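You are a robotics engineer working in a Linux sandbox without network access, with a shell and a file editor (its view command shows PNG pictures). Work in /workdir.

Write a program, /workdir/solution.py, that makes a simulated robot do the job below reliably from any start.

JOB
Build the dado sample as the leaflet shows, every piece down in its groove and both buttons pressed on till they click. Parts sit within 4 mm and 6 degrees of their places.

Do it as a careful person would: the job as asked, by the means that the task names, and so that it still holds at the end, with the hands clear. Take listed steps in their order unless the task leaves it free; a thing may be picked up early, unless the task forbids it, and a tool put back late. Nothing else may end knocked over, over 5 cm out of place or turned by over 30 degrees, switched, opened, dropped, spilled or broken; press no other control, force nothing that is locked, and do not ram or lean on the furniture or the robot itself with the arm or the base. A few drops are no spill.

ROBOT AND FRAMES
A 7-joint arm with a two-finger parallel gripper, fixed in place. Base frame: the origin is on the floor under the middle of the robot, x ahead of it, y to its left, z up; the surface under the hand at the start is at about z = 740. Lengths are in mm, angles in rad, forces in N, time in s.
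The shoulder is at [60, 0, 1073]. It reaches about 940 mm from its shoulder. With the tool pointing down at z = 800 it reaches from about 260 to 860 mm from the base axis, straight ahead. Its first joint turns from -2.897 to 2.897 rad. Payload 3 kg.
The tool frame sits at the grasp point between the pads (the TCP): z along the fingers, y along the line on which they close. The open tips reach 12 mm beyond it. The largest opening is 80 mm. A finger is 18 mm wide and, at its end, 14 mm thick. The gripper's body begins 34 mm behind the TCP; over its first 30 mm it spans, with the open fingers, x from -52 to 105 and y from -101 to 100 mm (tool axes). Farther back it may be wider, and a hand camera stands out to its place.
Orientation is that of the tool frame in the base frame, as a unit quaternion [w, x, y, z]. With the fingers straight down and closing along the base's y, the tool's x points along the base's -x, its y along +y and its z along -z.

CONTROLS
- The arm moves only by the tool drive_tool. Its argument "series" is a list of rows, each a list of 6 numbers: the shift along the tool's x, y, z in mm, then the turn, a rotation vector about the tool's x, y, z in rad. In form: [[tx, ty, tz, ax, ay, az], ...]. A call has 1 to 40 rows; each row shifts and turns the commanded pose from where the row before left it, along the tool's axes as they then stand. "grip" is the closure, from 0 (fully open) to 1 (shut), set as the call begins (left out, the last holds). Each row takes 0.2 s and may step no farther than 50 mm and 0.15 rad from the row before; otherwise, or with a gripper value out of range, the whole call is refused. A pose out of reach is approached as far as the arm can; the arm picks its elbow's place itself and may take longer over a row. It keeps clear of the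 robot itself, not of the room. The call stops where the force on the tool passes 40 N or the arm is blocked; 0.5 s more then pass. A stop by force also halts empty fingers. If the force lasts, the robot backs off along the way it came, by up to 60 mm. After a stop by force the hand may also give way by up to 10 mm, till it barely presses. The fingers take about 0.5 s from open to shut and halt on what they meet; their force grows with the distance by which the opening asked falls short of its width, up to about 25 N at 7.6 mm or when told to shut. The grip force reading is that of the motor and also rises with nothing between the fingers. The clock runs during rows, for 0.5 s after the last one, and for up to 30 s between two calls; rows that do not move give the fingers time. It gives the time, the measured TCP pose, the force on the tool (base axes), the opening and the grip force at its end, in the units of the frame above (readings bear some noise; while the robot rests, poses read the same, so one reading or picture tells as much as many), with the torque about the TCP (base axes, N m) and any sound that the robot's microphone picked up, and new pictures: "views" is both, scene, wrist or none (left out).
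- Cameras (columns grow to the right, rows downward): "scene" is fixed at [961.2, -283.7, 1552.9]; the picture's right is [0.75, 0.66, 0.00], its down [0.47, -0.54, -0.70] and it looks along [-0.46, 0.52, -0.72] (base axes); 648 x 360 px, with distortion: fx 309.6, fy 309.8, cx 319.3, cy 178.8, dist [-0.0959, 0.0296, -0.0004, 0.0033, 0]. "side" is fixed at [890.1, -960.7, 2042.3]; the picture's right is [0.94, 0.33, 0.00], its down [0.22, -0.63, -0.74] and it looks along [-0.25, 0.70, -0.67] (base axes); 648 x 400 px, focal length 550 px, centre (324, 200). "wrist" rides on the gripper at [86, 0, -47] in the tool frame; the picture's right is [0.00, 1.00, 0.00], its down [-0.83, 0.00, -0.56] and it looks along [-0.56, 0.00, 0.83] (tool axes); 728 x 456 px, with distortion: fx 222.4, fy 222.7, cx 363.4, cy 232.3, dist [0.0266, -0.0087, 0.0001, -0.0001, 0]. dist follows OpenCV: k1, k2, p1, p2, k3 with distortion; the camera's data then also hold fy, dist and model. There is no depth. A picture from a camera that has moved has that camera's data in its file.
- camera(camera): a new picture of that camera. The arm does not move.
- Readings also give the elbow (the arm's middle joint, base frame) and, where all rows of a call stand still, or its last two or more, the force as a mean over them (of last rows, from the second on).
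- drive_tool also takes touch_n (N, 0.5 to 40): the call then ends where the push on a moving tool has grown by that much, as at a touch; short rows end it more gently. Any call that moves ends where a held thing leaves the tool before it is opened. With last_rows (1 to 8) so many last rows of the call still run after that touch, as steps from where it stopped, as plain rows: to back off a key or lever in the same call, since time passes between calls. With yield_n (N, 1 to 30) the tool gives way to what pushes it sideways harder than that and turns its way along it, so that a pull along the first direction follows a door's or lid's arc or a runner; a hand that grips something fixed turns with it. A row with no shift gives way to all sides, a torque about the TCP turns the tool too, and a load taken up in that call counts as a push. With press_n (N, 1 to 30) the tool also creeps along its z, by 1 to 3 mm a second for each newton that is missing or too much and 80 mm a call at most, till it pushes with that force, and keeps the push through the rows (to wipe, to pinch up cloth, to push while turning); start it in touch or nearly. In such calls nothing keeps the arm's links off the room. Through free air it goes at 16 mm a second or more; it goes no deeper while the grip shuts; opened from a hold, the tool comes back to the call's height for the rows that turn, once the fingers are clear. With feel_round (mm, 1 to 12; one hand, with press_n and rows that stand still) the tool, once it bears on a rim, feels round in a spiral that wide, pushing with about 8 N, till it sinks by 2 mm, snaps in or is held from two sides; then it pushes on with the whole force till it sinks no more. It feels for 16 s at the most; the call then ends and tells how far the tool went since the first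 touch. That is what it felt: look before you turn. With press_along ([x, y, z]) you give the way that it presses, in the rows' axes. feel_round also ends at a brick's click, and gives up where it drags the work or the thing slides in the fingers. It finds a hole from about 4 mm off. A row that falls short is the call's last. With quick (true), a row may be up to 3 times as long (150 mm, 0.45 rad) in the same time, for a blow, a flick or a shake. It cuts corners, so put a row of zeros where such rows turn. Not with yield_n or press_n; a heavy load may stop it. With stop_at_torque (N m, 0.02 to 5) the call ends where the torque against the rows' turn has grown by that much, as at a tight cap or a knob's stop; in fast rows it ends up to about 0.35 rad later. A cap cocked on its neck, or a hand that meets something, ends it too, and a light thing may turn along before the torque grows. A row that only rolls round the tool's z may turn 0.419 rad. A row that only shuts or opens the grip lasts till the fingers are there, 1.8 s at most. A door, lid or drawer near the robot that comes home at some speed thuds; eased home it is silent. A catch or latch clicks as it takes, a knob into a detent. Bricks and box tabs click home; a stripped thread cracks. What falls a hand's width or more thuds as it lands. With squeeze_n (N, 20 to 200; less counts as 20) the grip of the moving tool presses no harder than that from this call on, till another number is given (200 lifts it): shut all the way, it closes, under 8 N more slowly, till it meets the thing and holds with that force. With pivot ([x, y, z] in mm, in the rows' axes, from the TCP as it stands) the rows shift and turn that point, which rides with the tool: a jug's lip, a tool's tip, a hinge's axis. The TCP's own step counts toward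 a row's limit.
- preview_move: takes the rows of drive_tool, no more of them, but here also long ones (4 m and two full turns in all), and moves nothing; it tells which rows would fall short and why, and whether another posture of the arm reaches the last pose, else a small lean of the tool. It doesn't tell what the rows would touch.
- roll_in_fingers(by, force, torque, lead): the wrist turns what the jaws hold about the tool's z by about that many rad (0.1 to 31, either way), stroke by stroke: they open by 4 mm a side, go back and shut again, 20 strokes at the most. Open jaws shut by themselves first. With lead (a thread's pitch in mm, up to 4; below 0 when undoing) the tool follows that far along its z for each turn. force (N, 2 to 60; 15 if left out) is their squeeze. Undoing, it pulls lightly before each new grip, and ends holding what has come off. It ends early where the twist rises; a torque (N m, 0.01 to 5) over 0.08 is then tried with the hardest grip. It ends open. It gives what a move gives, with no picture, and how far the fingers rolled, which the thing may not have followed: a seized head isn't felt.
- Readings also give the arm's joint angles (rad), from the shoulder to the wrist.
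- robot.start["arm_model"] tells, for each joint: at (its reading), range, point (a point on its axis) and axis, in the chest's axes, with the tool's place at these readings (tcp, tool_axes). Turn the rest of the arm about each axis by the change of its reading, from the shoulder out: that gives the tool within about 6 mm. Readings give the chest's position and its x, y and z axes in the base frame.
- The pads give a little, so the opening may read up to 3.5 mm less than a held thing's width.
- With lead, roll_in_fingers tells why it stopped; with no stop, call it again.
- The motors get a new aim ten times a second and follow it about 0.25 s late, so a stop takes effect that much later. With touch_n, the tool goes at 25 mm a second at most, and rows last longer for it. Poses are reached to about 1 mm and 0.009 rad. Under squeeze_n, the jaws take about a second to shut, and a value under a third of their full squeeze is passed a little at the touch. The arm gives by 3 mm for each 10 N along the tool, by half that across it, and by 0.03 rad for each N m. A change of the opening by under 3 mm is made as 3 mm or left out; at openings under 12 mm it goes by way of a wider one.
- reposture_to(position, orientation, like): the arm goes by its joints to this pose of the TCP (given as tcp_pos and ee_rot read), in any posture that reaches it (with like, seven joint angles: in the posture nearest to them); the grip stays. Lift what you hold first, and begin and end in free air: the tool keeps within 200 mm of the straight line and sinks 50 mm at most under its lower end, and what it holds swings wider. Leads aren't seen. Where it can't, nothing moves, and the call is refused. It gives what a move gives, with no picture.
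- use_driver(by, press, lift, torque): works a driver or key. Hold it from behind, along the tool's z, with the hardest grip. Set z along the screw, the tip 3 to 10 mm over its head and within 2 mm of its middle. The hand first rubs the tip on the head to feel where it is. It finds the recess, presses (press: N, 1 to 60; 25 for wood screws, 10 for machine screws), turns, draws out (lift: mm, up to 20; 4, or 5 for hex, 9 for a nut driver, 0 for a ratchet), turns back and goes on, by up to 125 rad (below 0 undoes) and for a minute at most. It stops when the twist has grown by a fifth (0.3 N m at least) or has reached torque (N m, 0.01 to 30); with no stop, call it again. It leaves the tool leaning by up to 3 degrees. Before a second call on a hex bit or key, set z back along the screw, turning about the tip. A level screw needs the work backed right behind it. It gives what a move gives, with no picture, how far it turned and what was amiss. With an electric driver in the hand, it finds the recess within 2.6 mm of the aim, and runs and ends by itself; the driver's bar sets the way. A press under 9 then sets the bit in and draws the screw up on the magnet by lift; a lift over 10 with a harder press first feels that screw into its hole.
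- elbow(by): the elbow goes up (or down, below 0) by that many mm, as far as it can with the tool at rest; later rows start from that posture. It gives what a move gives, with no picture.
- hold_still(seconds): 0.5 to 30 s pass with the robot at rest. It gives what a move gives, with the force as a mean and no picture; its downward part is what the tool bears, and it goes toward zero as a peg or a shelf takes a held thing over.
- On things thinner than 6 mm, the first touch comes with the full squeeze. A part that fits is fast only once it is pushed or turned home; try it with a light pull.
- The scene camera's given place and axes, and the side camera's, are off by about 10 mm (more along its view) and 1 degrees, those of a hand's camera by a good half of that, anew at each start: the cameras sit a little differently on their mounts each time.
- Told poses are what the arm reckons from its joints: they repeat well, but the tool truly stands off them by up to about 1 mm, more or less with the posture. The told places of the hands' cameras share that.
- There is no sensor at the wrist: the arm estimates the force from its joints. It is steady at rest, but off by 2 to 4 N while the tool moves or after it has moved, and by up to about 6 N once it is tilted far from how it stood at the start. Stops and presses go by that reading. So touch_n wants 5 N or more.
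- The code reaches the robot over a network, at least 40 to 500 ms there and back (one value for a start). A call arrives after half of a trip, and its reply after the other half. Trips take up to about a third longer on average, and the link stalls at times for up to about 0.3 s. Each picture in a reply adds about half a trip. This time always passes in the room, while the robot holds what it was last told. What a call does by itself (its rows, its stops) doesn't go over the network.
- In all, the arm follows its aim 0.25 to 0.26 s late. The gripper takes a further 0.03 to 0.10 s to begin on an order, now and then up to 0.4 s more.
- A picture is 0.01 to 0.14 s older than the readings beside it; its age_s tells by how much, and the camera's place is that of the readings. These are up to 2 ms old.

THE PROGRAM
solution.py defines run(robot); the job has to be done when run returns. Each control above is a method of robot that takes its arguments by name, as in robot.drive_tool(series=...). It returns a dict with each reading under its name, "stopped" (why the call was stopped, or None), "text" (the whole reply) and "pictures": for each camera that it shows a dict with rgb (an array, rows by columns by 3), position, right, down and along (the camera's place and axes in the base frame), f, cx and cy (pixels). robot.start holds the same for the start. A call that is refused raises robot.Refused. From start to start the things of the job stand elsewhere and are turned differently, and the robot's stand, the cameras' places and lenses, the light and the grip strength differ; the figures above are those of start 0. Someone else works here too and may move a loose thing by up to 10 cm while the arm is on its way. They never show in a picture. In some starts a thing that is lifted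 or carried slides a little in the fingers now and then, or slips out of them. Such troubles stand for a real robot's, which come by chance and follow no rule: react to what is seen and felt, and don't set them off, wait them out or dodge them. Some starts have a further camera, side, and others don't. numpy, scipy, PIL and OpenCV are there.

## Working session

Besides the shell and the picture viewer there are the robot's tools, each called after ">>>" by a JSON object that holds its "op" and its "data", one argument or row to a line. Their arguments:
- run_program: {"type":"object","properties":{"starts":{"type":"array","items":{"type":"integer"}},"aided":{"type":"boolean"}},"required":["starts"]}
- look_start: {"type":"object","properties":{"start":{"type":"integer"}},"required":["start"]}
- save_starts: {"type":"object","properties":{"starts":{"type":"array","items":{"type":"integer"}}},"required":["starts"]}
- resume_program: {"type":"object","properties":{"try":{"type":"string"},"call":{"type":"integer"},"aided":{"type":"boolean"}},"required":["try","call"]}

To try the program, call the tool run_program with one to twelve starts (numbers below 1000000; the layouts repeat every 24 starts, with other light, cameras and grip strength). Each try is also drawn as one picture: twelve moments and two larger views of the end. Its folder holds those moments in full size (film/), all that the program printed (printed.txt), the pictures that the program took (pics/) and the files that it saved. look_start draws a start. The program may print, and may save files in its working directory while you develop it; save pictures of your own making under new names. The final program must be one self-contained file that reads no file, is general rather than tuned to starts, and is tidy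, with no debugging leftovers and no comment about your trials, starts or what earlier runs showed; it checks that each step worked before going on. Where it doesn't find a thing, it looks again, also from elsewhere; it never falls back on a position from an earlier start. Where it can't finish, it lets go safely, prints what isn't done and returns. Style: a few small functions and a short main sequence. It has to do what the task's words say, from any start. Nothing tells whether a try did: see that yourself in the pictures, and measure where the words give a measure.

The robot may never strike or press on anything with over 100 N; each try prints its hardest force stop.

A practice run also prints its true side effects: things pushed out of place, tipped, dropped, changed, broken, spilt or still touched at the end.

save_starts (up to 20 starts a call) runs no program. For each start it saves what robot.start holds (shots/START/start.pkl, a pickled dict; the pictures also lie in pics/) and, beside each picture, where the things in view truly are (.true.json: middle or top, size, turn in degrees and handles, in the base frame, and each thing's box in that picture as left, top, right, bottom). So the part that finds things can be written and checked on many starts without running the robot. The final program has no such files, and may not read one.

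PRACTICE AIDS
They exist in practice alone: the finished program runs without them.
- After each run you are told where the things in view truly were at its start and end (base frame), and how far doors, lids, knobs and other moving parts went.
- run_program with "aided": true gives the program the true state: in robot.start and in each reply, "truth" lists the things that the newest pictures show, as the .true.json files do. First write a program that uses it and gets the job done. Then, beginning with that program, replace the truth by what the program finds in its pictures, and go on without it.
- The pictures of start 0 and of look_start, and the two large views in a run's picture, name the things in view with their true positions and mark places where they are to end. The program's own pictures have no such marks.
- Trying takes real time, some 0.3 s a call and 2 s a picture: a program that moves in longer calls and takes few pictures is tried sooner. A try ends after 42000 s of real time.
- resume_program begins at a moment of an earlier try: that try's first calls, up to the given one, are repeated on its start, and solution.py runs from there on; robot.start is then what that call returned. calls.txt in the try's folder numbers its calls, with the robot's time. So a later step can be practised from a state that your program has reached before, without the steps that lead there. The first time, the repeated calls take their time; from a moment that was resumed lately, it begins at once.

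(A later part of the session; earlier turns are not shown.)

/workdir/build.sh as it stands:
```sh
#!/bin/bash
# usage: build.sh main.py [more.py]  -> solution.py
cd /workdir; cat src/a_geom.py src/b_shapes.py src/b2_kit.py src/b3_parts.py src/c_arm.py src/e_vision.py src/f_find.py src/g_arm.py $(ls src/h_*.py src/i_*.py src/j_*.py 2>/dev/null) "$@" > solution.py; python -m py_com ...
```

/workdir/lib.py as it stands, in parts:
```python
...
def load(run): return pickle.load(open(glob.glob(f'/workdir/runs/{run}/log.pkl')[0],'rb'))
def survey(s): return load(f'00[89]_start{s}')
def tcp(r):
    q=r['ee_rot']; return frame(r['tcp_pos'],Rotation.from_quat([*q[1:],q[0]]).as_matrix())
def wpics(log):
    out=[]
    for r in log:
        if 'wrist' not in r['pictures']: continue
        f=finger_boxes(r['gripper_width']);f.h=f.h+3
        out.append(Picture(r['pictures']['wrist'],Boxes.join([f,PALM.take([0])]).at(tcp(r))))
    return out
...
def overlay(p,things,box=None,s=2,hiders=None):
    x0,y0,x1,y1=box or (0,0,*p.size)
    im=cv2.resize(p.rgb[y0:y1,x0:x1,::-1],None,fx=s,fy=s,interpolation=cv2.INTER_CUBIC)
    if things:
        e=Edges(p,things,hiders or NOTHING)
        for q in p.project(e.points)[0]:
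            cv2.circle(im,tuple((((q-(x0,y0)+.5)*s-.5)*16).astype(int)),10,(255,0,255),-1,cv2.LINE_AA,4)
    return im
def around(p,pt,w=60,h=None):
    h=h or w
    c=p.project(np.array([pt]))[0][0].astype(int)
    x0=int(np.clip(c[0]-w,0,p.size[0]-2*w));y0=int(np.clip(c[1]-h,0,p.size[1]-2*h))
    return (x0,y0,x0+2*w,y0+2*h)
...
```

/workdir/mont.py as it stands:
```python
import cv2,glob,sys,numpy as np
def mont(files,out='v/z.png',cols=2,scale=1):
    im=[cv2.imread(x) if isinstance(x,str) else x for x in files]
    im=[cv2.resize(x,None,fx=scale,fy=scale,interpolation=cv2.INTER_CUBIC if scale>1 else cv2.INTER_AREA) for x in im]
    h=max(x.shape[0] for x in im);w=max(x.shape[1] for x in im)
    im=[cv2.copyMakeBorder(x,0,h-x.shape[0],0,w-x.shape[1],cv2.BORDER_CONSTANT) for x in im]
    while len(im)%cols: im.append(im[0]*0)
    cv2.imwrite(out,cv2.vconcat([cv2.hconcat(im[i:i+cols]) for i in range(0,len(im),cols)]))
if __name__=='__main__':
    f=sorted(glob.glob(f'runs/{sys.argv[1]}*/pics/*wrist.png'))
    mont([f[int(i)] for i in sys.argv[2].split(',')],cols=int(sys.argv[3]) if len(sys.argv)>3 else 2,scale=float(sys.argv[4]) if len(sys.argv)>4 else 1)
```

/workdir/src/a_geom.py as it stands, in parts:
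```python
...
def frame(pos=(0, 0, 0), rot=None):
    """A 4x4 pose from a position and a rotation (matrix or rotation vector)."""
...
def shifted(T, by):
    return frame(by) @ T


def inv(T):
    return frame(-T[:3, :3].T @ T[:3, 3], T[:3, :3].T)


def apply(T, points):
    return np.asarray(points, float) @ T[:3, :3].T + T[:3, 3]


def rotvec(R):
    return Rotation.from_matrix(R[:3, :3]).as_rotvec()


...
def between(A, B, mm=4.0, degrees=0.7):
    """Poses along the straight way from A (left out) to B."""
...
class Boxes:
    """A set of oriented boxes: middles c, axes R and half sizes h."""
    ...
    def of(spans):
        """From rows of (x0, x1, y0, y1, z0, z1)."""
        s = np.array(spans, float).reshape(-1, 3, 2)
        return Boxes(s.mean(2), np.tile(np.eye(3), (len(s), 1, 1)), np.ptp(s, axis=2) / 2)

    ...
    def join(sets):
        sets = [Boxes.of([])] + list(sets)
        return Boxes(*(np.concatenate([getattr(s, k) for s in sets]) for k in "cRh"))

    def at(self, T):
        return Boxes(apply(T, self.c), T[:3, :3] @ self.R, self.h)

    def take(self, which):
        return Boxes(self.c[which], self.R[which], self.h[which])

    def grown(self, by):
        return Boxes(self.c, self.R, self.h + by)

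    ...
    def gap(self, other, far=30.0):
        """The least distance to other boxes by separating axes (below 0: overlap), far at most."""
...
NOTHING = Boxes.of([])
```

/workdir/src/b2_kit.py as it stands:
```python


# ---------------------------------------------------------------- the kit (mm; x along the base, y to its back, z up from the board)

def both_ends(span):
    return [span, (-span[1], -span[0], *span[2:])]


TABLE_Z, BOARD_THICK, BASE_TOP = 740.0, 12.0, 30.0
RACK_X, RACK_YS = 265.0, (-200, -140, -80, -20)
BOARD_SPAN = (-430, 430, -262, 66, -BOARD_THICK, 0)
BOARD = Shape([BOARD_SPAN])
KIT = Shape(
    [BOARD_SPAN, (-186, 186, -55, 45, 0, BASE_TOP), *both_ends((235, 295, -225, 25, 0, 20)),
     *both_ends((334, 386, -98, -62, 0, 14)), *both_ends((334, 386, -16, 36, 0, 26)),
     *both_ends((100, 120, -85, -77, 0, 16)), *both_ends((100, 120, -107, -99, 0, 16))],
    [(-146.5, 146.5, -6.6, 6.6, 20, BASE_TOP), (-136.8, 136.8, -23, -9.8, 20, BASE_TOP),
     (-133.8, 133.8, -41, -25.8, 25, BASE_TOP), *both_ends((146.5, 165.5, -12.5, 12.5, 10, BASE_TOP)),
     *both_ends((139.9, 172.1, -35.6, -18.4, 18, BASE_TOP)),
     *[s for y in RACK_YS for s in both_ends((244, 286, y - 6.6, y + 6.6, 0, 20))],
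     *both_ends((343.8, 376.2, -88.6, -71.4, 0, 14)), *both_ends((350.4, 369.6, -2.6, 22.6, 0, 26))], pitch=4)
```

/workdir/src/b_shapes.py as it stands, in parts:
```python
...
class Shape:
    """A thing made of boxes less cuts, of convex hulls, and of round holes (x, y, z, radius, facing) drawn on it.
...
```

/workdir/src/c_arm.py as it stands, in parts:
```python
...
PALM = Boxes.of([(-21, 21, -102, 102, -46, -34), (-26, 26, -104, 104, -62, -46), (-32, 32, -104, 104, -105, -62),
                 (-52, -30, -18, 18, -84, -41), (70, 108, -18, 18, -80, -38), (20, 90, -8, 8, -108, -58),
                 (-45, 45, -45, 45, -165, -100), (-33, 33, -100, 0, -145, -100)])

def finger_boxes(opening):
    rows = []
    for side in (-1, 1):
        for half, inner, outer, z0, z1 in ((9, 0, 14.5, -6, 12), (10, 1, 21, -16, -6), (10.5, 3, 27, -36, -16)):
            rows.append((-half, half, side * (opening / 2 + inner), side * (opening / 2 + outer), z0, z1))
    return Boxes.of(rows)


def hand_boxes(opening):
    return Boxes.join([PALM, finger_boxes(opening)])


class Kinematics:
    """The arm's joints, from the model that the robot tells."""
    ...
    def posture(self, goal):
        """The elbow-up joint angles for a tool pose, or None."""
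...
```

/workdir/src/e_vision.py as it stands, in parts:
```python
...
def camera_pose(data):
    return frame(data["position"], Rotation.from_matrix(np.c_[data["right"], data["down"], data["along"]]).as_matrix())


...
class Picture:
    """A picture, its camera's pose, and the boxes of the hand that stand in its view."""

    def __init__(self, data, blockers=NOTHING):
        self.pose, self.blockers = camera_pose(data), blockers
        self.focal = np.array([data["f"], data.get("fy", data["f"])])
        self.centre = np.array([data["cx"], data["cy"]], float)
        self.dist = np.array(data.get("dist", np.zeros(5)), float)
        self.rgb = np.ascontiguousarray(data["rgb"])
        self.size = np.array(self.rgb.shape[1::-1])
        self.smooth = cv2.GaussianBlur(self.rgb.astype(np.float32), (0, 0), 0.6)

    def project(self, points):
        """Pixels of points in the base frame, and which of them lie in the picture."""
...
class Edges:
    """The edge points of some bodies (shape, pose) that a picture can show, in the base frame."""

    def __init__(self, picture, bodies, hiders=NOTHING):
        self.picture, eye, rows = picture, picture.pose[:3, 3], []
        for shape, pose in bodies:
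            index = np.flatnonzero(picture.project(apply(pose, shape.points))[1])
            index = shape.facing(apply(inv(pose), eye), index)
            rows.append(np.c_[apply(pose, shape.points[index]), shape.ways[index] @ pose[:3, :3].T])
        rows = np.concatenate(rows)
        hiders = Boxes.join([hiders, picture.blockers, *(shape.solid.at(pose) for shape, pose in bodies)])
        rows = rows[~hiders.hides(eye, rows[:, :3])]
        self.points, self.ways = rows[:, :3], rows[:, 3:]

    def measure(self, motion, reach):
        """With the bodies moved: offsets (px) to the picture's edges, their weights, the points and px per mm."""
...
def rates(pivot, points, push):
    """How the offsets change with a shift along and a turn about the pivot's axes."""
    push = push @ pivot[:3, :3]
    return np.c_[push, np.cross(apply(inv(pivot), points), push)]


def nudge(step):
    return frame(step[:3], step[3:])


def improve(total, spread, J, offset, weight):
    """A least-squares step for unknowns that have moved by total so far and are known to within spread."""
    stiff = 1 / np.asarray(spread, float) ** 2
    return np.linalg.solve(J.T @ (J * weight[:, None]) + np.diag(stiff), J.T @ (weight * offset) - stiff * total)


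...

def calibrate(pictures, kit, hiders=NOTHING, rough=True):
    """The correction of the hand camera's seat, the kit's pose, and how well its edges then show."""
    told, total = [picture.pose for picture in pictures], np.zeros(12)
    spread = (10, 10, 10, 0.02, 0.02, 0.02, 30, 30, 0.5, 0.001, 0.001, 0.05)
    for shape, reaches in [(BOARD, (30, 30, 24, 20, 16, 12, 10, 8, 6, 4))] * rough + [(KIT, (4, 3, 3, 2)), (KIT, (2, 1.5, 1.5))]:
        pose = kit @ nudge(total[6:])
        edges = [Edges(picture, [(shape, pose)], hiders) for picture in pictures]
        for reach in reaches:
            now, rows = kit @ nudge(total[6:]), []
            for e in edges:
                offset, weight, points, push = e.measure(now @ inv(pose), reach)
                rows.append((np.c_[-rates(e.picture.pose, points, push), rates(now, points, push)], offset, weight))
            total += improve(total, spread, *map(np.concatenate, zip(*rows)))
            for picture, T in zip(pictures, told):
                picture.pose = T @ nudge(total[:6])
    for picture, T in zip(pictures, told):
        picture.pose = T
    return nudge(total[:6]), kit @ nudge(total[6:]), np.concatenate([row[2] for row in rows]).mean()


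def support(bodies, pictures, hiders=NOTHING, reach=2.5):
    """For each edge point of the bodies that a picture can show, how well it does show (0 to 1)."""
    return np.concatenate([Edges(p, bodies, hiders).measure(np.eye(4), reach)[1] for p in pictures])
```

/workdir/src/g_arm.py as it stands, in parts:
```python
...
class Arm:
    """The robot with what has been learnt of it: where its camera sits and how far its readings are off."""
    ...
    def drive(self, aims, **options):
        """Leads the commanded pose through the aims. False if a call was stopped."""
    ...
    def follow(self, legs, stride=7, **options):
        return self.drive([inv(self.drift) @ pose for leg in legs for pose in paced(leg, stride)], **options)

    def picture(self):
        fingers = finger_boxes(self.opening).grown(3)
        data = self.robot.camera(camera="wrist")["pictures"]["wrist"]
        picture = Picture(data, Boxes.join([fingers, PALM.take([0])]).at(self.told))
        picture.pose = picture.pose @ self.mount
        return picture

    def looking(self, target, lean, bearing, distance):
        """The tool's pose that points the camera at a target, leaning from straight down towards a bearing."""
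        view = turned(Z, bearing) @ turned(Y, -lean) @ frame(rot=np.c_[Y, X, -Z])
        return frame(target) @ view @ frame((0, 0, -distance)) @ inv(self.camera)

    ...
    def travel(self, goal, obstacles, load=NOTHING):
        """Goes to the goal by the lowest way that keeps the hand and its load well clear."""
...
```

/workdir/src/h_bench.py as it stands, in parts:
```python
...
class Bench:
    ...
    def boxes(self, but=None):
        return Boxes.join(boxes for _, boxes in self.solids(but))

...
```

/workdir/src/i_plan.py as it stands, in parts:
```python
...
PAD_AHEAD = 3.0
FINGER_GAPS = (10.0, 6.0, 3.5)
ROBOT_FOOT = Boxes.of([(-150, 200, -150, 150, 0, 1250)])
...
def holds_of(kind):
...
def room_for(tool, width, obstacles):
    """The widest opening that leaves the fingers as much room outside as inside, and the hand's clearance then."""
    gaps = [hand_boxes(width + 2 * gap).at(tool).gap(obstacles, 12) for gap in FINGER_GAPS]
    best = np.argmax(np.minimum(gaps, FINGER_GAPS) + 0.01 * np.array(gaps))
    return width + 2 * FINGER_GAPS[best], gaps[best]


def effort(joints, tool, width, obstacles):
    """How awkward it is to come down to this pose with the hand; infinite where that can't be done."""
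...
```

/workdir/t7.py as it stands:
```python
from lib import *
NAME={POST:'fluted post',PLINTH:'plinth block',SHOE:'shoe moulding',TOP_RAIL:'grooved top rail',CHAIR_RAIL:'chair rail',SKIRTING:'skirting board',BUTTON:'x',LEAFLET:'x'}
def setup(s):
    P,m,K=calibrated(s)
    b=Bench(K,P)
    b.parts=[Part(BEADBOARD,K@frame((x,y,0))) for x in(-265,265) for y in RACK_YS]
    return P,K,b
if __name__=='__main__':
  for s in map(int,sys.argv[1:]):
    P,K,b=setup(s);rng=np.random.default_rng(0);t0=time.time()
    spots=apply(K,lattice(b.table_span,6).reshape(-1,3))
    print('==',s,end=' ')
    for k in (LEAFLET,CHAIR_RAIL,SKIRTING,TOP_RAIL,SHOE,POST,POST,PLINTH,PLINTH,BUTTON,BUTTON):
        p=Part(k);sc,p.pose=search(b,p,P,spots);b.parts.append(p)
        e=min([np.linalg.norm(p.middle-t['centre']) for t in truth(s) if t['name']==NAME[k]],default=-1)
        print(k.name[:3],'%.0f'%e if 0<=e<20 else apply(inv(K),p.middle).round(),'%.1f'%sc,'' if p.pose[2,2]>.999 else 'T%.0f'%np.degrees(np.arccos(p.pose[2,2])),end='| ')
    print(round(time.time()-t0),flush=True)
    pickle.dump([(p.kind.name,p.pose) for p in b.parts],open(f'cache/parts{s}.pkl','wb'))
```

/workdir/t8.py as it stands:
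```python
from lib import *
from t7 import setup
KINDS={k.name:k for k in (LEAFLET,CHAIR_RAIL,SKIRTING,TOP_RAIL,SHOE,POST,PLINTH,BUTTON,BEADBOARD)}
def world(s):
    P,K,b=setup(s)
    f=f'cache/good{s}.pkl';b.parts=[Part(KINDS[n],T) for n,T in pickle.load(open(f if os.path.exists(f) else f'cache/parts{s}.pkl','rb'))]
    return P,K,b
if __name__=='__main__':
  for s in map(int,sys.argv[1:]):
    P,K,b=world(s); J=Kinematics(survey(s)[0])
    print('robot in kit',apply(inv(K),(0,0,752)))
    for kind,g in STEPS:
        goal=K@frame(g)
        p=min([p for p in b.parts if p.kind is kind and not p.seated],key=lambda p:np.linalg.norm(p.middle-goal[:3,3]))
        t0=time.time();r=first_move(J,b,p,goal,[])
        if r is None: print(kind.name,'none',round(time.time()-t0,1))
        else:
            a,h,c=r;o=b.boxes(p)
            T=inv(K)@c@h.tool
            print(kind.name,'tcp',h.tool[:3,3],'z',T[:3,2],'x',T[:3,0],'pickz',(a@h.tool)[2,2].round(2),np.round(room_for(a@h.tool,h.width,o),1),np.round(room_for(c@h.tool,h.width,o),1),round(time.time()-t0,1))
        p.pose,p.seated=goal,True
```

```bash
cd /workdir && export OMP_NUM_THREADS=1 && python - <<'EOF'
s=open('src/e_vision.py').read()
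s=s.replace('''    def __init__(self, data, blockers=NOTHING):
        self.pose, self.blockers = camera_pose(data), blockers
''','''    def __init__(self, data, tool, opening):
        self.pose, self.tool = camera_pose(data), tool
        self.blockers = Boxes.join([finger_boxes(opening).grown(1.5), PALM.take([0])]).at(tool)
''')
s=s.replace('''    """A picture, its camera's pose, and the boxes of the hand that stand in its view."""''','''    """A picture from the hand, the poses of its camera and of the tool, and the boxes of the hand that block its view."""''')
s=s.replace('''    def __init__(self, picture, bodies, hiders=NOTHING):
        self.picture, eye''','''    def __init__(self, picture, bodies, hiders=NOTHING, of_hand=False):
        self.picture, eye''')
s=s.replace("Boxes.join([hiders, picture.blockers, *(shape","Boxes.join([hiders, NOTHING if of_hand else picture.blockers, *(shape")
a=s.index('def calibrate');b=s.index('def support')
s=s[:a]+'''def calibrate(pictures, kit, hiders=NOTHING):
    """From pictures with open fingers: the correction of the camera's seat, the kit's pose, and how well it then shows."""
    told, total = [picture.pose for picture in pictures], np.zeros(12)
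    spread = (10, 10, 10, 0.02, 0.02, 0.02, 30, 30, 0.5, 0.001, 0.001, 0.05)
    for shape, reaches, pad_reaches in ((BOARD, (30, 30, 24, 20, 16, 12, 10, 8, 6, 4), ()), (KIT, (4, 3, 3, 2), ()),
                                        (KIT, (3, 3, 2, 2, 1.5, 1.5), (10, 8, 5, 3, 2, 2))):
        pose = kit @ nudge(total[6:])
        edges = [Edges(picture, [(shape, pose)], hiders) for picture in pictures]
        pads = [Edges(picture, [(OPEN_PADS, picture.tool)], of_hand=True) for picture in pictures]
        for reach, pad_reach in itertools.zip_longest(reaches, pad_reaches):
            now, rows = kit @ nudge(total[6:]), []
            for e in edges:
                offset, weight, points, push = e.measure(now @ inv(pose), reach)
                rows.append((np.c_[-rates(e.picture.pose, points, push), rates(now, points, push)], offset, weight))
            shown = np.concatenate([row[2] for row in rows]).mean()
            for e in pads if pad_reach else ():
                offset, weight, points, push = e.measure(np.eye(4), pad_reach)
                rows.append((np.c_[-rates(e.picture.pose, points, push), np.zeros((len(points), 6))], offset, weight))
            total += improve(total, spread, *map(np.concatenate, zip(*rows)))
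            for picture, T in zip(pictures, told):
                picture.pose = T @ nudge(total[:6])
    for picture, T in zip(pictures, told):
        picture.pose = T
    return nudge(total[:6]), kit @ nudge(total[6:]), shown


'''+s[b:]
open('src/e_vision.py','w').write(s)
s=open('src/c_arm.py').read()
s=s.replace('''

def finger_boxes''','''OPEN_PADS = Shape([(-9, 9, 40.3, 49.2, -5.35, 9.3), (-9, 9, -49.2, -40.3, -5.35, 9.3)], pitch=2)


def finger_boxes''',1)
s=s.replace("((9, 0, 14.5, -6, 12), (10, 1, 21, -16, -6), (10.5, 3, 27, -36, -16))","((9, 0, 14.5, -6, 12), (10, 1, 21, -13, -6), (10.5, 3, 27, -36, -13))")
open('src/c_arm.py','w').write(s)
s=open('lib.py').read()
s=s.replace('''        f=finger_boxes(r['gripper_width']);f.h=f.h+3
        out.append(Picture(r['pictures']['wrist'],Boxes.join([f,PALM.take([0])]).at(tcp(r))))''','''        out.append(Picture(r['pictures']['wrist'],tcp(r),r['gripper_width']))''')
open('lib.py','w').write(s)
EOF
cat > t10.py <<'EOF'
from lib import *
for s in range(24):
    m0,K0=pickle.load(open(f'cache/cal{s}.pkl','rb'))
    P=wpics(survey(s));t0=time.time()
    m,K,sc=calibrate(P,K0)
    for p in P:p.pose=p.pose@m
    w=np.concatenate([Edges(p,[(OPEN_PADS,p.tool)],of_hand=True).measure(np.eye(4),2)[1] for p in P]).mean()
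    d=inv(m0)@m
    print(s,d[:3,3],rotvec(d)*1000,(inv(K0)@K)[:3,3],round(sc,3),round(w,2),round(time.time()-t0,1))
    pickle.dump((m,K),open(f'cache/calb{s}.pkl','wb'))
EOF
python t10.py
```

```text
0 [-0.38  0.35  0.1 ] [ 0.97  0.55 -0.23] [ 0.04  0.09 -0.16] 0.33 0.11 0.4
1 [-0.15 -1.55 -0.02] [-3.23  0.23 -0.14] [ 0.01  0.26 -0.06] 0.347 0.23 0.4
2 [ 0.22  1.17 -0.45] [ 2.53 -0.35  0.04] [0.01 0.07 0.07] 0.296 0.19 0.4
3 [-0.68  0.55 -0.05] [1.5  1.22 0.07] [-0.05  0.14 -0.27] 0.31 0.18 0.4
4 [-0.83 -0.86  0.37] [-1.57  1.2  -0.6 ] [ 0.03  0.22 -0.45] 0.308 0.15 0.4
5 [-0.61  0.34  0.1 ] [ 0.95  1.1  -0.26] [-0.05  0.16 -0.38] 0.325 0.16 0.4
6 [0.35 0.68 0.22] [ 1.88 -0.57  0.15] [-0.05  0.07 -0.41] 0.327 0.2 0.4
7 [-0.25  0.28  0.38] [ 0.95  0.44 -0.03] [ 0.02  0.12 -0.55] 0.287 0.11 0.4
8 [-0.37 -0.44  0.1 ] [-0.84  0.47 -0.5 ] [ 0.    0.19 -0.18] 0.337 0.18 0.4
9 [-0.33  0.04 -0.06] [ 0.1   0.54 -0.1 ] [-0.01  0.1   0.01] 0.333 0.1 0.4
10 [-0.56  0.39 -0.09] [ 0.73  0.78 -0.33] [0.05 0.07 0.05] 0.291 0.12 0.4
11 [-0.55  0.62  0.14] [ 1.68  0.99 -0.22] [-0.02  0.08 -0.44] 0.323 0.19 0.4
12 [-0.58  0.27  0.12] [ 0.97  1.01 -0.75] [-0.01  0.17 -0.5 ] 0.249 0.18 0.4
13 [-0.64  0.41  0.25] [ 1.06  1.09 -0.15] [ 0.01  0.05 -0.24] 0.321 0.16 0.4
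14 [-0.45 -0.12  0.28] [-0.04  0.65 -0.25] [ 0.04  0.07 -0.33] 0.349 0.18 0.4
15 [ 0.26 -0.53  0.2 ] [-0.92 -0.46  0.27] [ 0.04  0.15 -0.27] 0.324 0.18 0.5
16 [-0.5   0.06 -0.05] [ 0.11  0.78 -0.13] [0.03 0.14 0.01] 0.355 0.2 0.4
17 [-0.08  0.83 -0.09] [ 1.99  0.19 -0.08] [ 0.01  0.09 -0.21] 0.292 0.18 0.4
18 [-0.81 -1.    0.24] [-2.07  1.44 -0.32] [-0.09  0.17 -0.34] 0.314 0.14 0.4
19 [-0.39 -0.21 -0.09] [-0.44  0.58 -0.41] [-0.01  0.16 -0.16] 0.307 0.15 0.4
20 [-0.93 -0.2   0.09] [-0.4   1.42 -0.22] [ 0.06  0.06 -0.21] 0.285 0.14 0.4
21 [-0.75 -0.14  0.39] [ 0.11  1.25 -0.55] [ 0.01  0.13 -0.53] 0.276 0.11 0.4
22 [-0.4  -0.4   0.62] [-0.4   0.76 -0.14] [-0.03  0.12 -0.71] 0.289 0.13 0.4
23 [-0.61  0.7   0.21] [ 1.79  0.91 -0.36] [ 0.02  0.09 -0.25] 0.317 0.16 0.4
```

```bash
cd /workdir && export OMP_NUM_THREADS=1 && python - <<'EOF'
from lib import *
ims=[]
for s in (0,7):
    m,K=pickle.load(open(f'cache/calb{s}.pkl','rb'))
    P=wpics(survey(s));p=P[2];p.pose=p.pose@m
    e=Edges(p,[(OPEN_PADS,p.tool)],of_hand=True);print(len(e.points),len(Edges(p,[(KIT,K)]).points))
    for sg in (-1,1):
        box=around(p,apply(p.tool,(0,sg*44,2)),36)
        im=overlay(p,None,box,4);im=(255*(im/255.)**.6).astype(np.uint8)
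        for q in p.project(e.points)[0]: cv2.circle(im,tuple((((q-box[:2]+.5)*4-.5)*16).astype(int)),20,(255,0,255),-1,cv2.LINE_AA,4)
        ims.append(im)
mont(ims,cols=4)
EOF
```

```text
120 1945
120 1952
```

View /workdir/v/z.png

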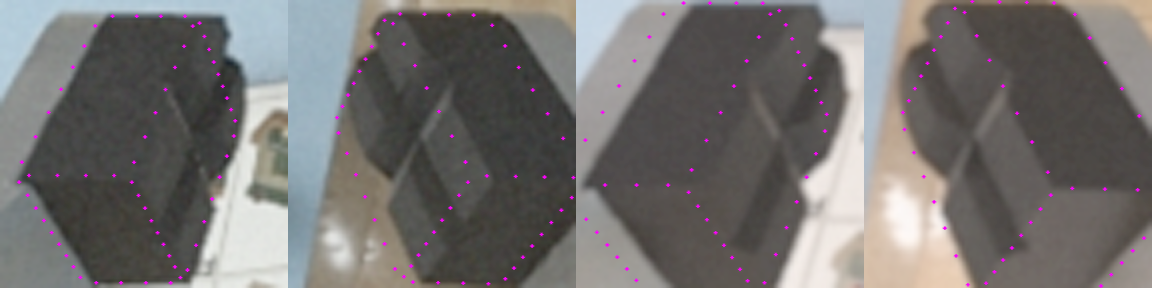

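```bash
cd /workdir && export OMP_NUM_THREADS=1 && python - <<'EOF'
s=open('src/e_vision.py').read()
s=s.replace("(KIT, (3, 3, 2, 2, 1.5, 1.5), (10, 8, 5, 3, 2, 2))","(KIT, (4, 4, 3, 3, 2, 2, 1.5, 1.5), (16, 12, 8, 6, 4, 3, 2, 2))")
s=s.replace("[(OPEN_PADS, picture.tool)], of_hand=True)","[(OPEN_PADS, picture.tool)], PAD_GROOVES.at(picture.tool), True)")
s=s.replace("np.zeros((len(points), 6))], offset, weight))","np.zeros((len(points), 6))], offset, 8 * weight))")
open('src/e_vision.py','w').write(s)
s=open('src/c_arm.py').read()
s=s.replace("pitch=2)\n","pitch=2)\nPAD_GROOVES = Boxes.of([(-12, 12, -43, 43, -7, 12)])\n",1)
open('src/c_arm.py','w').write(s)
EOF
sed -i 's/\[(OPEN_PADS,p.tool)\],of_hand=True)/[(OPEN_PADS,p.tool)],PAD_GROOVES.at(p.tool),True)/' t10.py; python t10.py
```

```text
0 [-1.35  1.01  0.98] [ 3.11  2.12 -0.68] [ 0.16  0.07 -1.08] 0.319 0.17 0.5
1 [-0.22 -1.4   0.12] [-2.78  0.32 -0.16] [ 0.03  0.31 -0.2 ] 0.349 0.31 0.5
2 [ 0.43  1.29 -0.84] [ 2.63 -0.63  0.23] [-0.    0.11  0.34] 0.296 0.29 0.5
3 [-0.94  0.95 -0.07] [ 2.38  1.66 -0.05] [-0.05  0.16 -0.31] 0.311 0.25 0.5
4 [-1.46 -0.89  0.47] [-1.55  2.2  -0.9 ] [ 0.04  0.3  -0.6 ] 0.301 0.26 0.4
5 [-1.12  0.12 -0.43] [ 0.11  2.2  -0.19] [-0.13  0.19  0.02] 0.325 0.2 0.5
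6 [0.37 0.82 0.34] [ 2.39 -0.52  0.24] [-0.08  0.09 -0.64] 0.328 0.28 0.5
7 [-1.35 -0.38 -0.61] [-1.17  2.28 -0.15] [0.05 0.22 0.27] 0.284 0.25 0.5
8 [-0.43 -0.43  0.02] [-0.85  0.58 -0.51] [ 0.    0.21 -0.13] 0.338 0.26 0.4
9 [-2.15 -0.04  0.34] [ 0.16  3.97 -0.63] [-0.07  0.14 -0.45] 0.325 0.24 0.5
10 [-2.35  0.57 -0.05] [ 1.08  3.6  -0.92] [ 0.1   0.04 -0.03] 0.282 0.22 0.5
11 [-0.74  1.15  0.13] [ 2.87  1.31 -0.41] [-0.01  0.08 -0.51] 0.322 0.24 0.5
12 [-0.59  0.41 -0.08] [ 1.27  1.19 -0.71] [ 0.02  0.22 -0.47] 0.25 0.27 0.5
13 [-1.34  0.28 -0.24] [ 0.52  2.45 -0.11] [-0.02  0.09  0.05] 0.322 0.36 0.5
14 [-0.46  0.1   0.52] [ 0.58  0.65 -0.38] [ 0.03  0.08 -0.56] 0.348 0.24 0.5
15 [ 0.24 -0.61  0.07] [-1.16 -0.43  0.43] [ 0.05  0.18 -0.2 ] 0.325 0.27 0.5
16 [-0.5   0.35  0.07] [ 0.9   0.93 -0.07] [ 0.    0.16 -0.22] 0.354 0.27 0.5
17 [-0.11  0.99 -0.14] [ 2.34  0.29 -0.03] [ 0.    0.1  -0.25] 0.292 0.23 0.5
18 [-1.5  -1.64 -0.16] [-3.82  2.73 -0.31] [-0.11  0.17  0.18] 0.312 0.31 0.5
19 [-1.18 -0.46 -0.92] [-1.59  1.8  -0.8 ] [0.04 0.21 0.62] 0.297 0.25 0.5
20 [-2.08 -0.02 -0.42] [-0.28  3.42 -0.2 ] [0.06 0.07 0.09] 0.276 0.33 0.5
21 [-1.79 -0.87 -0.35] [-2.03  3.15 -0.62] [-0.04  0.21  0.11] 0.277 0.22 0.5
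22 [-1.22 -0.65  0.38] [-1.22  2.23 -0.04] [-0.08  0.16 -0.51] 0.292 0.2 0.5
23 [-1.24  0.47 -0.07] [ 1.1   2.08 -0.55] [-0.01  0.14 -0.07] 0.316 0.22 0.5
```

```bash
cd /workdir && export OMP_NUM_THREADS=1 && python - <<'EOF'
from lib import *
ims=[]
for s in (0,7):
    m,K=pickle.load(open(f'cache/calb{s}.pkl','rb'))
    P=wpics(survey(s));p=P[2];p.pose=p.pose@m
    e=Edges(p,[(OPEN_PADS,p.tool)],PAD_GROOVES.at(p.tool),True)
    o,w,pts,_=e.measure(np.eye(4),6)
    if s==7: print(np.c_[apply(inv(p.tool),pts),o,w][::3])
    for sg in (-1,1):
        box=around(p,apply(p.tool,(0,sg*48,2)),36)
        im=overlay(p,None,box,4);im=(255*(im/255.)**.6).astype(np.uint8)
        for q in p.project(e.points)[0]: cv2.circle(im,tuple((((q-box[:2]+.5)*4-.5)*16).astype(int)),20,(255,0,255),-1,cv2.LINE_AA,4)
        ims.append(im)
mont(ims,cols=4)
EOF
```

```text
[[ -8.    49.2   -5.35   0.59   0.81]
 [ -2.    49.2   -5.35   0.94   0.62]
 [  4.    49.2   -5.35   0.65   0.78]
 [ -9.    45.86  -5.35  -0.49   0.86]
 [  9.    48.09  -5.35  -2.06   0.19]
 [  9.    49.2   -4.3   -0.13   0.99]
 [  9.    49.2    1.97   0.1    0.99]
 [  9.    49.2    8.25   0.35   0.93]
 [ -4.   -49.2   -5.35  -0.92   0.63]
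 [  2.   -49.2   -5.35  -1.24   0.46]
 [  8.   -49.2   -5.35  -0.7    0.76]
 [  9.   -48.09  -5.35  -1.95   0.21]
 [  9.   -45.86   9.3    0.67   0.77]
 [  9.   -49.2   -0.12   0.16   0.98]
 [  9.   -49.2    6.16  -0.1    0.99]]
```

View /workdir/v/z.png

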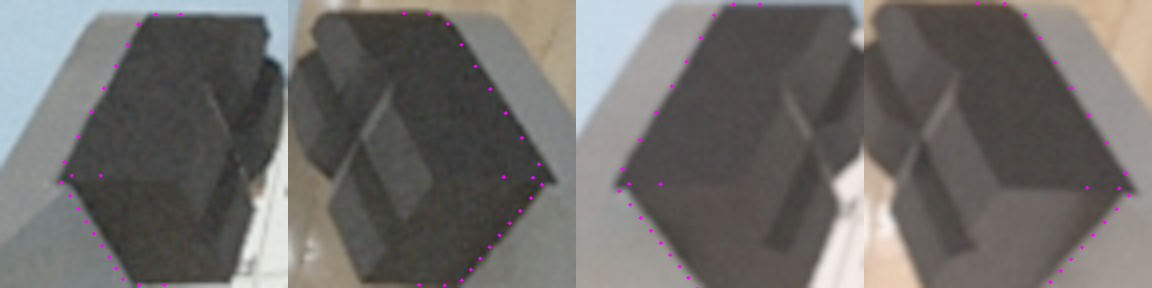

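```bash
cd /workdir && export OMP_NUM_THREADS=1 && python - <<'EOF'
s=open('src/e_vision.py').read()
s=s.replace("[(OPEN_PADS, picture.tool)], PAD_GROOVES.at(picture.tool), True)","[(OPEN_TIPS, picture.tool)], of_hand=True)")
s=s.replace("offset, 8 * weight","offset, 4 * weight").replace("pads = [","tips = [").replace("in pads if pad_reach","in tips if tip_reach").replace("pad_reach","tip_reach")
open('src/e_vision.py','w').write(s)
s=open('src/c_arm.py').read()
a=s.index('OPEN_PADS');b=s.index('\n\ndef finger_boxes')
s=s[:a]+'''OPEN_TIPS = Shape(hulls=[list(itertools.product((8.98, 9), (49.2 * side, 54.15 * side), (-5.7, 9.3))) for side in (-1, 1)],
                  pitch=2)
'''+s[b:]
open('src/c_arm.py','w').write(s)
EOF
sed -i 's/\[(OPEN_PADS,p.tool)\],PAD_GROOVES.at(p.tool),True)/[(OPEN_TIPS,p.tool)],of_hand=True)/' t10.py; python t10.py
```

```text
0 [-1.23  1.03  0.8 ] [ 3.09  2.02 -0.49] [ 0.12  0.07 -0.96] 0.322 0.18 0.5
1 [-0.12 -1.06 -0.07] [-2.09  0.15 -0.18] [ 0.03  0.3  -0.08] 0.35 0.34 0.5
2 [ 0.3   1.32 -0.27] [ 3.07 -0.47  0.06] [ 0.02  0.08 -0.19] 0.297 0.25 0.5
3 [-0.96  0.89  0.2 ] [2.43 1.75 0.11] [-0.05  0.15 -0.52] 0.31 0.33 0.5
4 [-1.49 -0.8   0.26] [-1.42  2.29 -0.84] [ 0.02  0.29 -0.46] 0.301 0.24 0.4
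5 [-1.27  0.71  0.65] [ 2.12  2.46 -0.4 ] [-0.07  0.18 -0.9 ] 0.325 0.22 0.5
6 [0.34 0.91 0.22] [ 2.54 -0.51  0.19] [-0.07  0.09 -0.56] 0.327 0.26 0.5
7 [-0.78  0.13 -0.06] [ 0.38  1.26 -0.23] [ 0.05  0.18 -0.23] 0.287 0.17 0.5
8 [-0.45 -0.48  0.02] [-0.92  0.5  -0.77] [ 0.01  0.23 -0.2 ] 0.339 0.26 0.4
9 [-2.09  0.08  0.2 ] [ 0.45  3.97 -0.31] [-0.07  0.12 -0.42] 0.329 0.22 0.5
10 [-2.02  1.02  0.72] [ 2.53  2.95 -0.74] [ 0.2  -0.   -0.63] 0.282 0.24 0.5
11 [-0.72  1.09  0.23] [ 2.86  1.34 -0.25] [-0.01  0.07 -0.61] 0.323 0.3 0.5
12 [-0.62  0.21  0.36] [ 1.07  1.2  -0.96] [ 0.01  0.22 -0.84] 0.25 0.25 0.4
13 [-1.34  0.23 -0.26] [ 0.39  2.39 -0.21] [-0.01  0.09  0.06] 0.322 0.32 0.5
14 [-0.42  0.21  0.33] [ 0.75  0.62 -0.22] [ 0.04  0.06 -0.4 ] 0.348 0.24 0.5
15 [ 0.45 -0.23  0.44] [-0.07 -0.75  0.23] [ 0.04  0.2  -0.58] 0.324 0.24 0.5
16 [-0.61  0.54  0.36] [ 1.48  1.01 -0.28] [ 0.03  0.14 -0.47] 0.354 0.26 0.5
17 [0.06 1.14 0.41] [ 3.02 -0.05 -0.18] [-0.01  0.1  -0.67] 0.292 0.33 0.5
18 [-1.17 -1.29  0.09] [-2.82  2.2  -0.32] [-0.11  0.18 -0.16] 0.316 0.2 0.5
19 [-1.28 -0.66 -0.57] [-1.7   2.   -0.27] [0.06 0.23 0.41] 0.299 0.3 0.5
20 [-2.09 -0.05 -0.1 ] [-0.14  3.4  -0.28] [ 0.07  0.06 -0.14] 0.278 0.36 0.5
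21 [-1.54 -0.46 -0.13] [-0.9  2.7 -0.7] [-0.01  0.19 -0.15] 0.276 0.17 0.4
22 [-1.33 -0.43  0.27] [-0.78  2.33 -0.19] [-0.08  0.16 -0.41] 0.29 0.2 0.5
23 [-1.36  0.8  -0.26] [ 1.79  2.25 -0.56] [-0.01  0.13  0.09] 0.313 0.2 0.4
```

```bash
cd /workdir && export OMP_NUM_THREADS=1 && for s in $(seq 0 23); do mv cache/calb$s.pkl cache/cal$s.pkl; done; sed -i 's/FINGER_GAPS = (10.0, 6.0, 3.5)/FINGER_GAPS = (10.0, 6.0, 4.0, 2.5)/' src/i_plan.py; python - <<'EOF'
from t8 import *
P,K,b=world(0);J=Kinematics(survey(0)[0])
K=frame((579.43,366.65,752.05),np.radians(-45.1)*Z);b.kit=K
for kind,g in STEPS[:4]:
    p=[p for p in b.parts if p.kind is kind and not p.seated][0];p.pose,p.seated=K@frame(g),True
for kind,g in STEPS[4:6]:
  for p in [p for p in b.parts if p.kind is kind]:
    o=b.boxes(p)
    for h in holds_of(kind):
        T=K@frame(g)@h.tool
        if T[2,2]>-.1 or h.width<20 or abs(h.tool[2,3]-54)>5: continue
        r=room_for(T,h.width,o)
        if r[1]>0:
            q=J.posture(T);print(g,h.tool[:3,3],h.tool[:3,2],h.tool[:3,0],np.round(r,1),q,effort(J,T,h.width,o),[effort(J,p.pose@l@h.tool,h.width,o) for l in kind.alike])
    break
EOF
```

```text
(no output)
```

```bash
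cd /workdir && export OMP_NUM_THREADS=1 && python - <<'EOF'
from t8 import *
P,K,b=world(0);J=Kinematics(survey(0)[0])
K=frame((579.43,366.65,752.05),np.radians(-45.1)*Z);b.kit=K
for kind,g in STEPS[:4]:
    p=[p for p in b.parts if p.kind is kind and not p.seated][0];p.pose,p.seated=K@frame(g),True
kind,g=STEPS[4]
p=[p for p in b.parts if p.kind is kind][0]
o=b.boxes(p)
for h in holds_of(kind):
    T=K@frame(g)@h.tool
    if T[2,2]>-.1 or h.width<20 or abs(h.tool[2,3]-54)>5 or h.tool[1,2]<.4 or not -6<h.tool[1,3]<-4: continue
    H=hand_boxes(39).at(T)
    print(h.tool[:3,3],h.tool[:3,2],h.tool[:3,0],np.array([H.take([k]).gap(o) for k in range(len(H.c))]).round(0))
EOF
```

```text
[ 0.  -4.5 54.6] [ 0.    0.5  -0.87] [0.   0.87 0.5 ] [  1. -10.  -8.  30. -16. -13.  30.  30.   3.  11.  14.  -3.  11.  14.]
[ 0.   -5.12 54.12] [ 0.    0.71 -0.71] [0.   0.71 0.71] [ -5. -15. -10.  30. -22.   4.  30.   4.   2.  14.  19.  -2.  14.  19.]
[ 0.  -5.6 53.5] [ 0.    0.87 -0.5 ] [0.   0.5  0.87] [ -8. -15. -10.  30.   7.  29.  30. -11.   3.  18.  24.  -1.  17.  24.]
[ 0.   -5.9  52.78] [ 0.    0.97 -0.26] [0.   0.26 0.97] [ -8. -11.  -8.  16.  30.  30.  30. -11.   4.  21.  28.  -1.  17.  20.]
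[ 0.   -5.9  52.78] [ 0.    0.97 -0.26] [ 0.   -0.26 -0.97] [ -8. -11.  -8.  30. -24.  -1.  30.  30.  -1.  17.  20.   4.  21.  28.]
[ 0.  -5.6 53.5] [ 0.    0.87 -0.5 ] [ 0.   -0.5  -0.87] [ -8. -15. -10.  27.  -3.  10.  30.  30.  -1.  17.  24.   3.  18.  24.]
[ 0.   -5.12 54.12] [ 0.    0.71 -0.71] [ 0.   -0.71 -0.71] [ -5. -15. -10.   9.  15.  30.  30.  30.  -2.  14.  19.   2.  14.  19.]
[ 0.  -4.5 54.6] [ 0.    0.5  -0.87] [ 0.   -0.87 -0.5 ] [  1. -10.  -8.  -8.  30.  30.  30.  30.  -3.  11.  14.   3.  11.  14.]
```

```bash
cd /workdir && ls runs/006*/pics | head -40; ls old | head -40; cat old/handfit.py | head -40
```

```text
000_scene.json
000_scene.png
000_side.json
000_side.png
000_wrist.json
000_wrist.png
016_scene.json
016_scene.png
017_scene.json
017_scene.png
018_scene.json
018_scene.png
019_scene.json
019_scene.png
020_scene.json
020_scene.png
021_scene.json
021_scene.png
024_scene.json
024_scene.png
025_scene.json
025_scene.png
026_scene.json
026_scene.png
ba.py
cams.py
d1.py
d2.py
d3.py
dev.py
dims.py
geo.py
handfit.py
rect.py
src0
from ba import *
from dev import pose
from mont import mont
import itertools
log=load('006')
boxes=[(-21,21,-102,102,-60,-34),(-32,32,-102,102,-100,-60),(-52,-32,-16,16,-82,-42),(73,106,-13,13,-75,-44),(30,90,-5,5,-105,-60),(-9,9,40,54,-6,12),(-9,9,-54,-40,-6,12),(-10,10,48,66,-34,-6),(-10,10,-66,-48,-34,-6),(-44,44,-44,44,-160,-105),(-32,32,-100,0,-135,-105)]
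def draw(im,p,P,R,s,off):
    for b in boxes:
        C=np.array(list(itertools.product(b[0:2],b[2:4],b[4:6])),float)
        uv=(proj(p,P+C@R.T)-off+.5)*s
        for i in range(8):
            for k in (1,2,4):
                if not i&k: cv2.line(im,tuple(uv[i].astype(int)),tuple(uv[i|k].astype(int)),(0,0,255),1)
def show(x,idx):
    out=[]
    for i in idx:
        r=log[i];p=corrected(r['pictures']['scene'],x);P,R=pose(r)
        im=cv2.resize(np.ascontiguousarray(p['rgb'][0:280,150:490,::-1]),None,fx=2.2,fy=2.2,interpolation=cv2.INTER_CUBIC)
        draw(im,p,P,R,2.2,np.array([150,0]));out.append(im)
    mont(out)
if __name__=='__main__':
    show(np.array(eval(sys.argv[1]),float),[0,4,6,8])
```

```bash
cd /workdir && python - <<'EOF'
from lib import *
ims=[cv2.imread(f'runs/006_start3/pics/0{k}_scene.png')[0:280,170:470] for k in (16,18,19,20,21,25)]
mont(ims,cols=3,scale=1.6)
EOF
```

```text
(no output)
```

View /workdir/v/z.png

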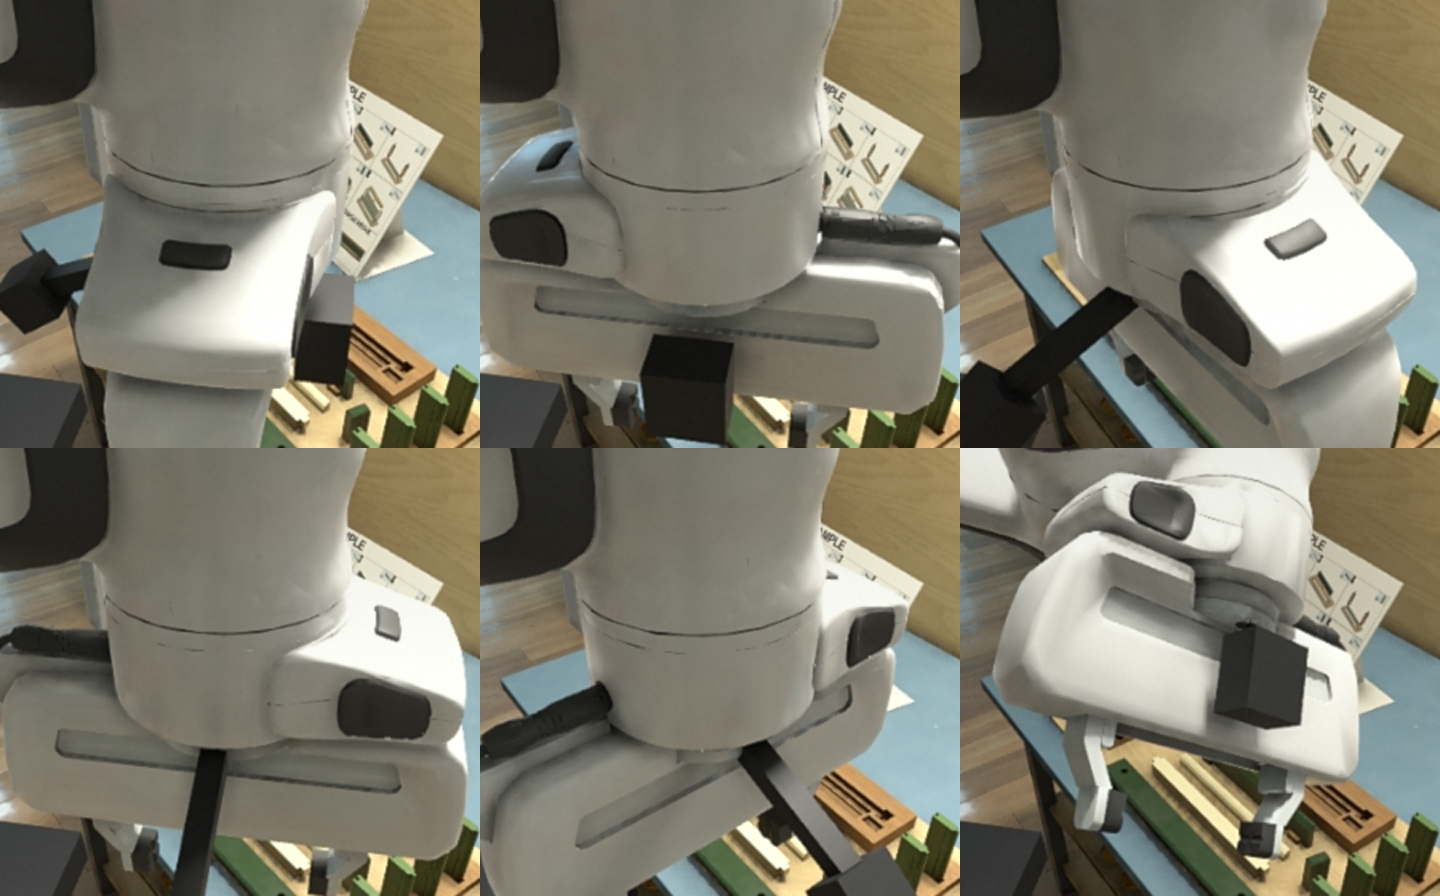

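```bash
cd /workdir
python - <<'EOF'
s=open('/workdir/src/g_arm.py').read()
a=s.index('    def picture(self)');b=s.index('    def looking')
s=s[:a]+'''    def picture(self):
        data = self.robot.camera(camera="wrist")["pictures"]["wrist"]
        picture = Picture(data, camera_pose(data) @ inv(self.camera), self.opening)
        picture.pose = picture.pose @ self.mount
        return picture

'''+s[b:]
open('/workdir/src/g_arm.py','w').write(s)
EOF
cat > tmain.py <<'EOF'
import time
np.set_printoptions(suppress=True,precision=2,linewidth=200)
def run(robot):
    A=Arm(robot)
    K=frame((579.43,366.65,752.05),np.radians(-45.1)*Z)
    obs=Boxes.of([(-2000,2000,-2000,2000,700,930)])
    DOWN=frame(rot=np.c_[-X,Y,-Z])
    def rep(tag,goal):
        r=A.reply;e=inv(K)@A.told@inv(goal)@K
        print(tag,'t%.1f'%r['t'],apply(inv(K),A.told[:3,3])-apply(inv(K),goal[:3,3]),rotvec(e)*1000,'F',r['ft_force'],r.get('mean force'),r['stopped'],r['gripper_width'],r['gripper_force'])
    G=K@frame((-355,-160,150))@DOWN
    t0=time.time()
    A.travel(shifted(G,100*Z),obs);rep('trav',shifted(G,100*Z))
    A.follow([between(A.pose,G)],grip=1.0);rep('down',G)
    for k in range(4):
        aim=A.aim@inv(A.pose)@G
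        A.drive([shifted(aim,3*Z),aim,aim]);rep('peck',G)
    aim=A.aim
    for d in (3,10,30,60):
        A.drive([shifted(aim,-d*Z)]*2);rep('on%d'%d,shifted(G,-d*Z))
    G=shifted(G,-60*Z)
    for step in ((.5,0,0),(0,.5,0),(-1,0,0),(0,-1,0)):
        G=shifted(G,K[:3,:3]@step)
        for k in range(3):
            aim=A.aim@inv(A.pose)@G
            A.drive([shifted(aim,3*Z),aim,aim]);rep('step%s'%(step,),G)
    print('real',time.time()-t0)
    G=K@frame((-355,-160,20))@DOWN
    A.follow([between(A.pose,G)]);rep('near',G);G=shifted(G,-20*Z)
    for row in (0.5,1,2,5):
        r=A.reply=robot.drive_tool(series=[[0,0,row,0,0,0]]*int(20/row),touch_n=5);rep('touch%g'%row,G);print(r['text'][:200])
        A.reply=robot.drive_tool(series=[[0]*6]*3);rep(' rest',G)
        for k in range(3):
            A.reply=robot.drive_tool(series=[[0,0,-1,0,0,0],[0]*6,[0]*6]);rep(' up1',G)
        A.reply=robot.drive_tool(series=[[0,0,-8,0,0,0],[0]*6,[0]*6]);rep(' up8',G)
    print('real',time.time()-t0)
    A.reply=robot.drive_tool(series=[[0,0,-40,0,0,0]])
EOF
./build.sh tmain.py
```

```text
(no output)
```

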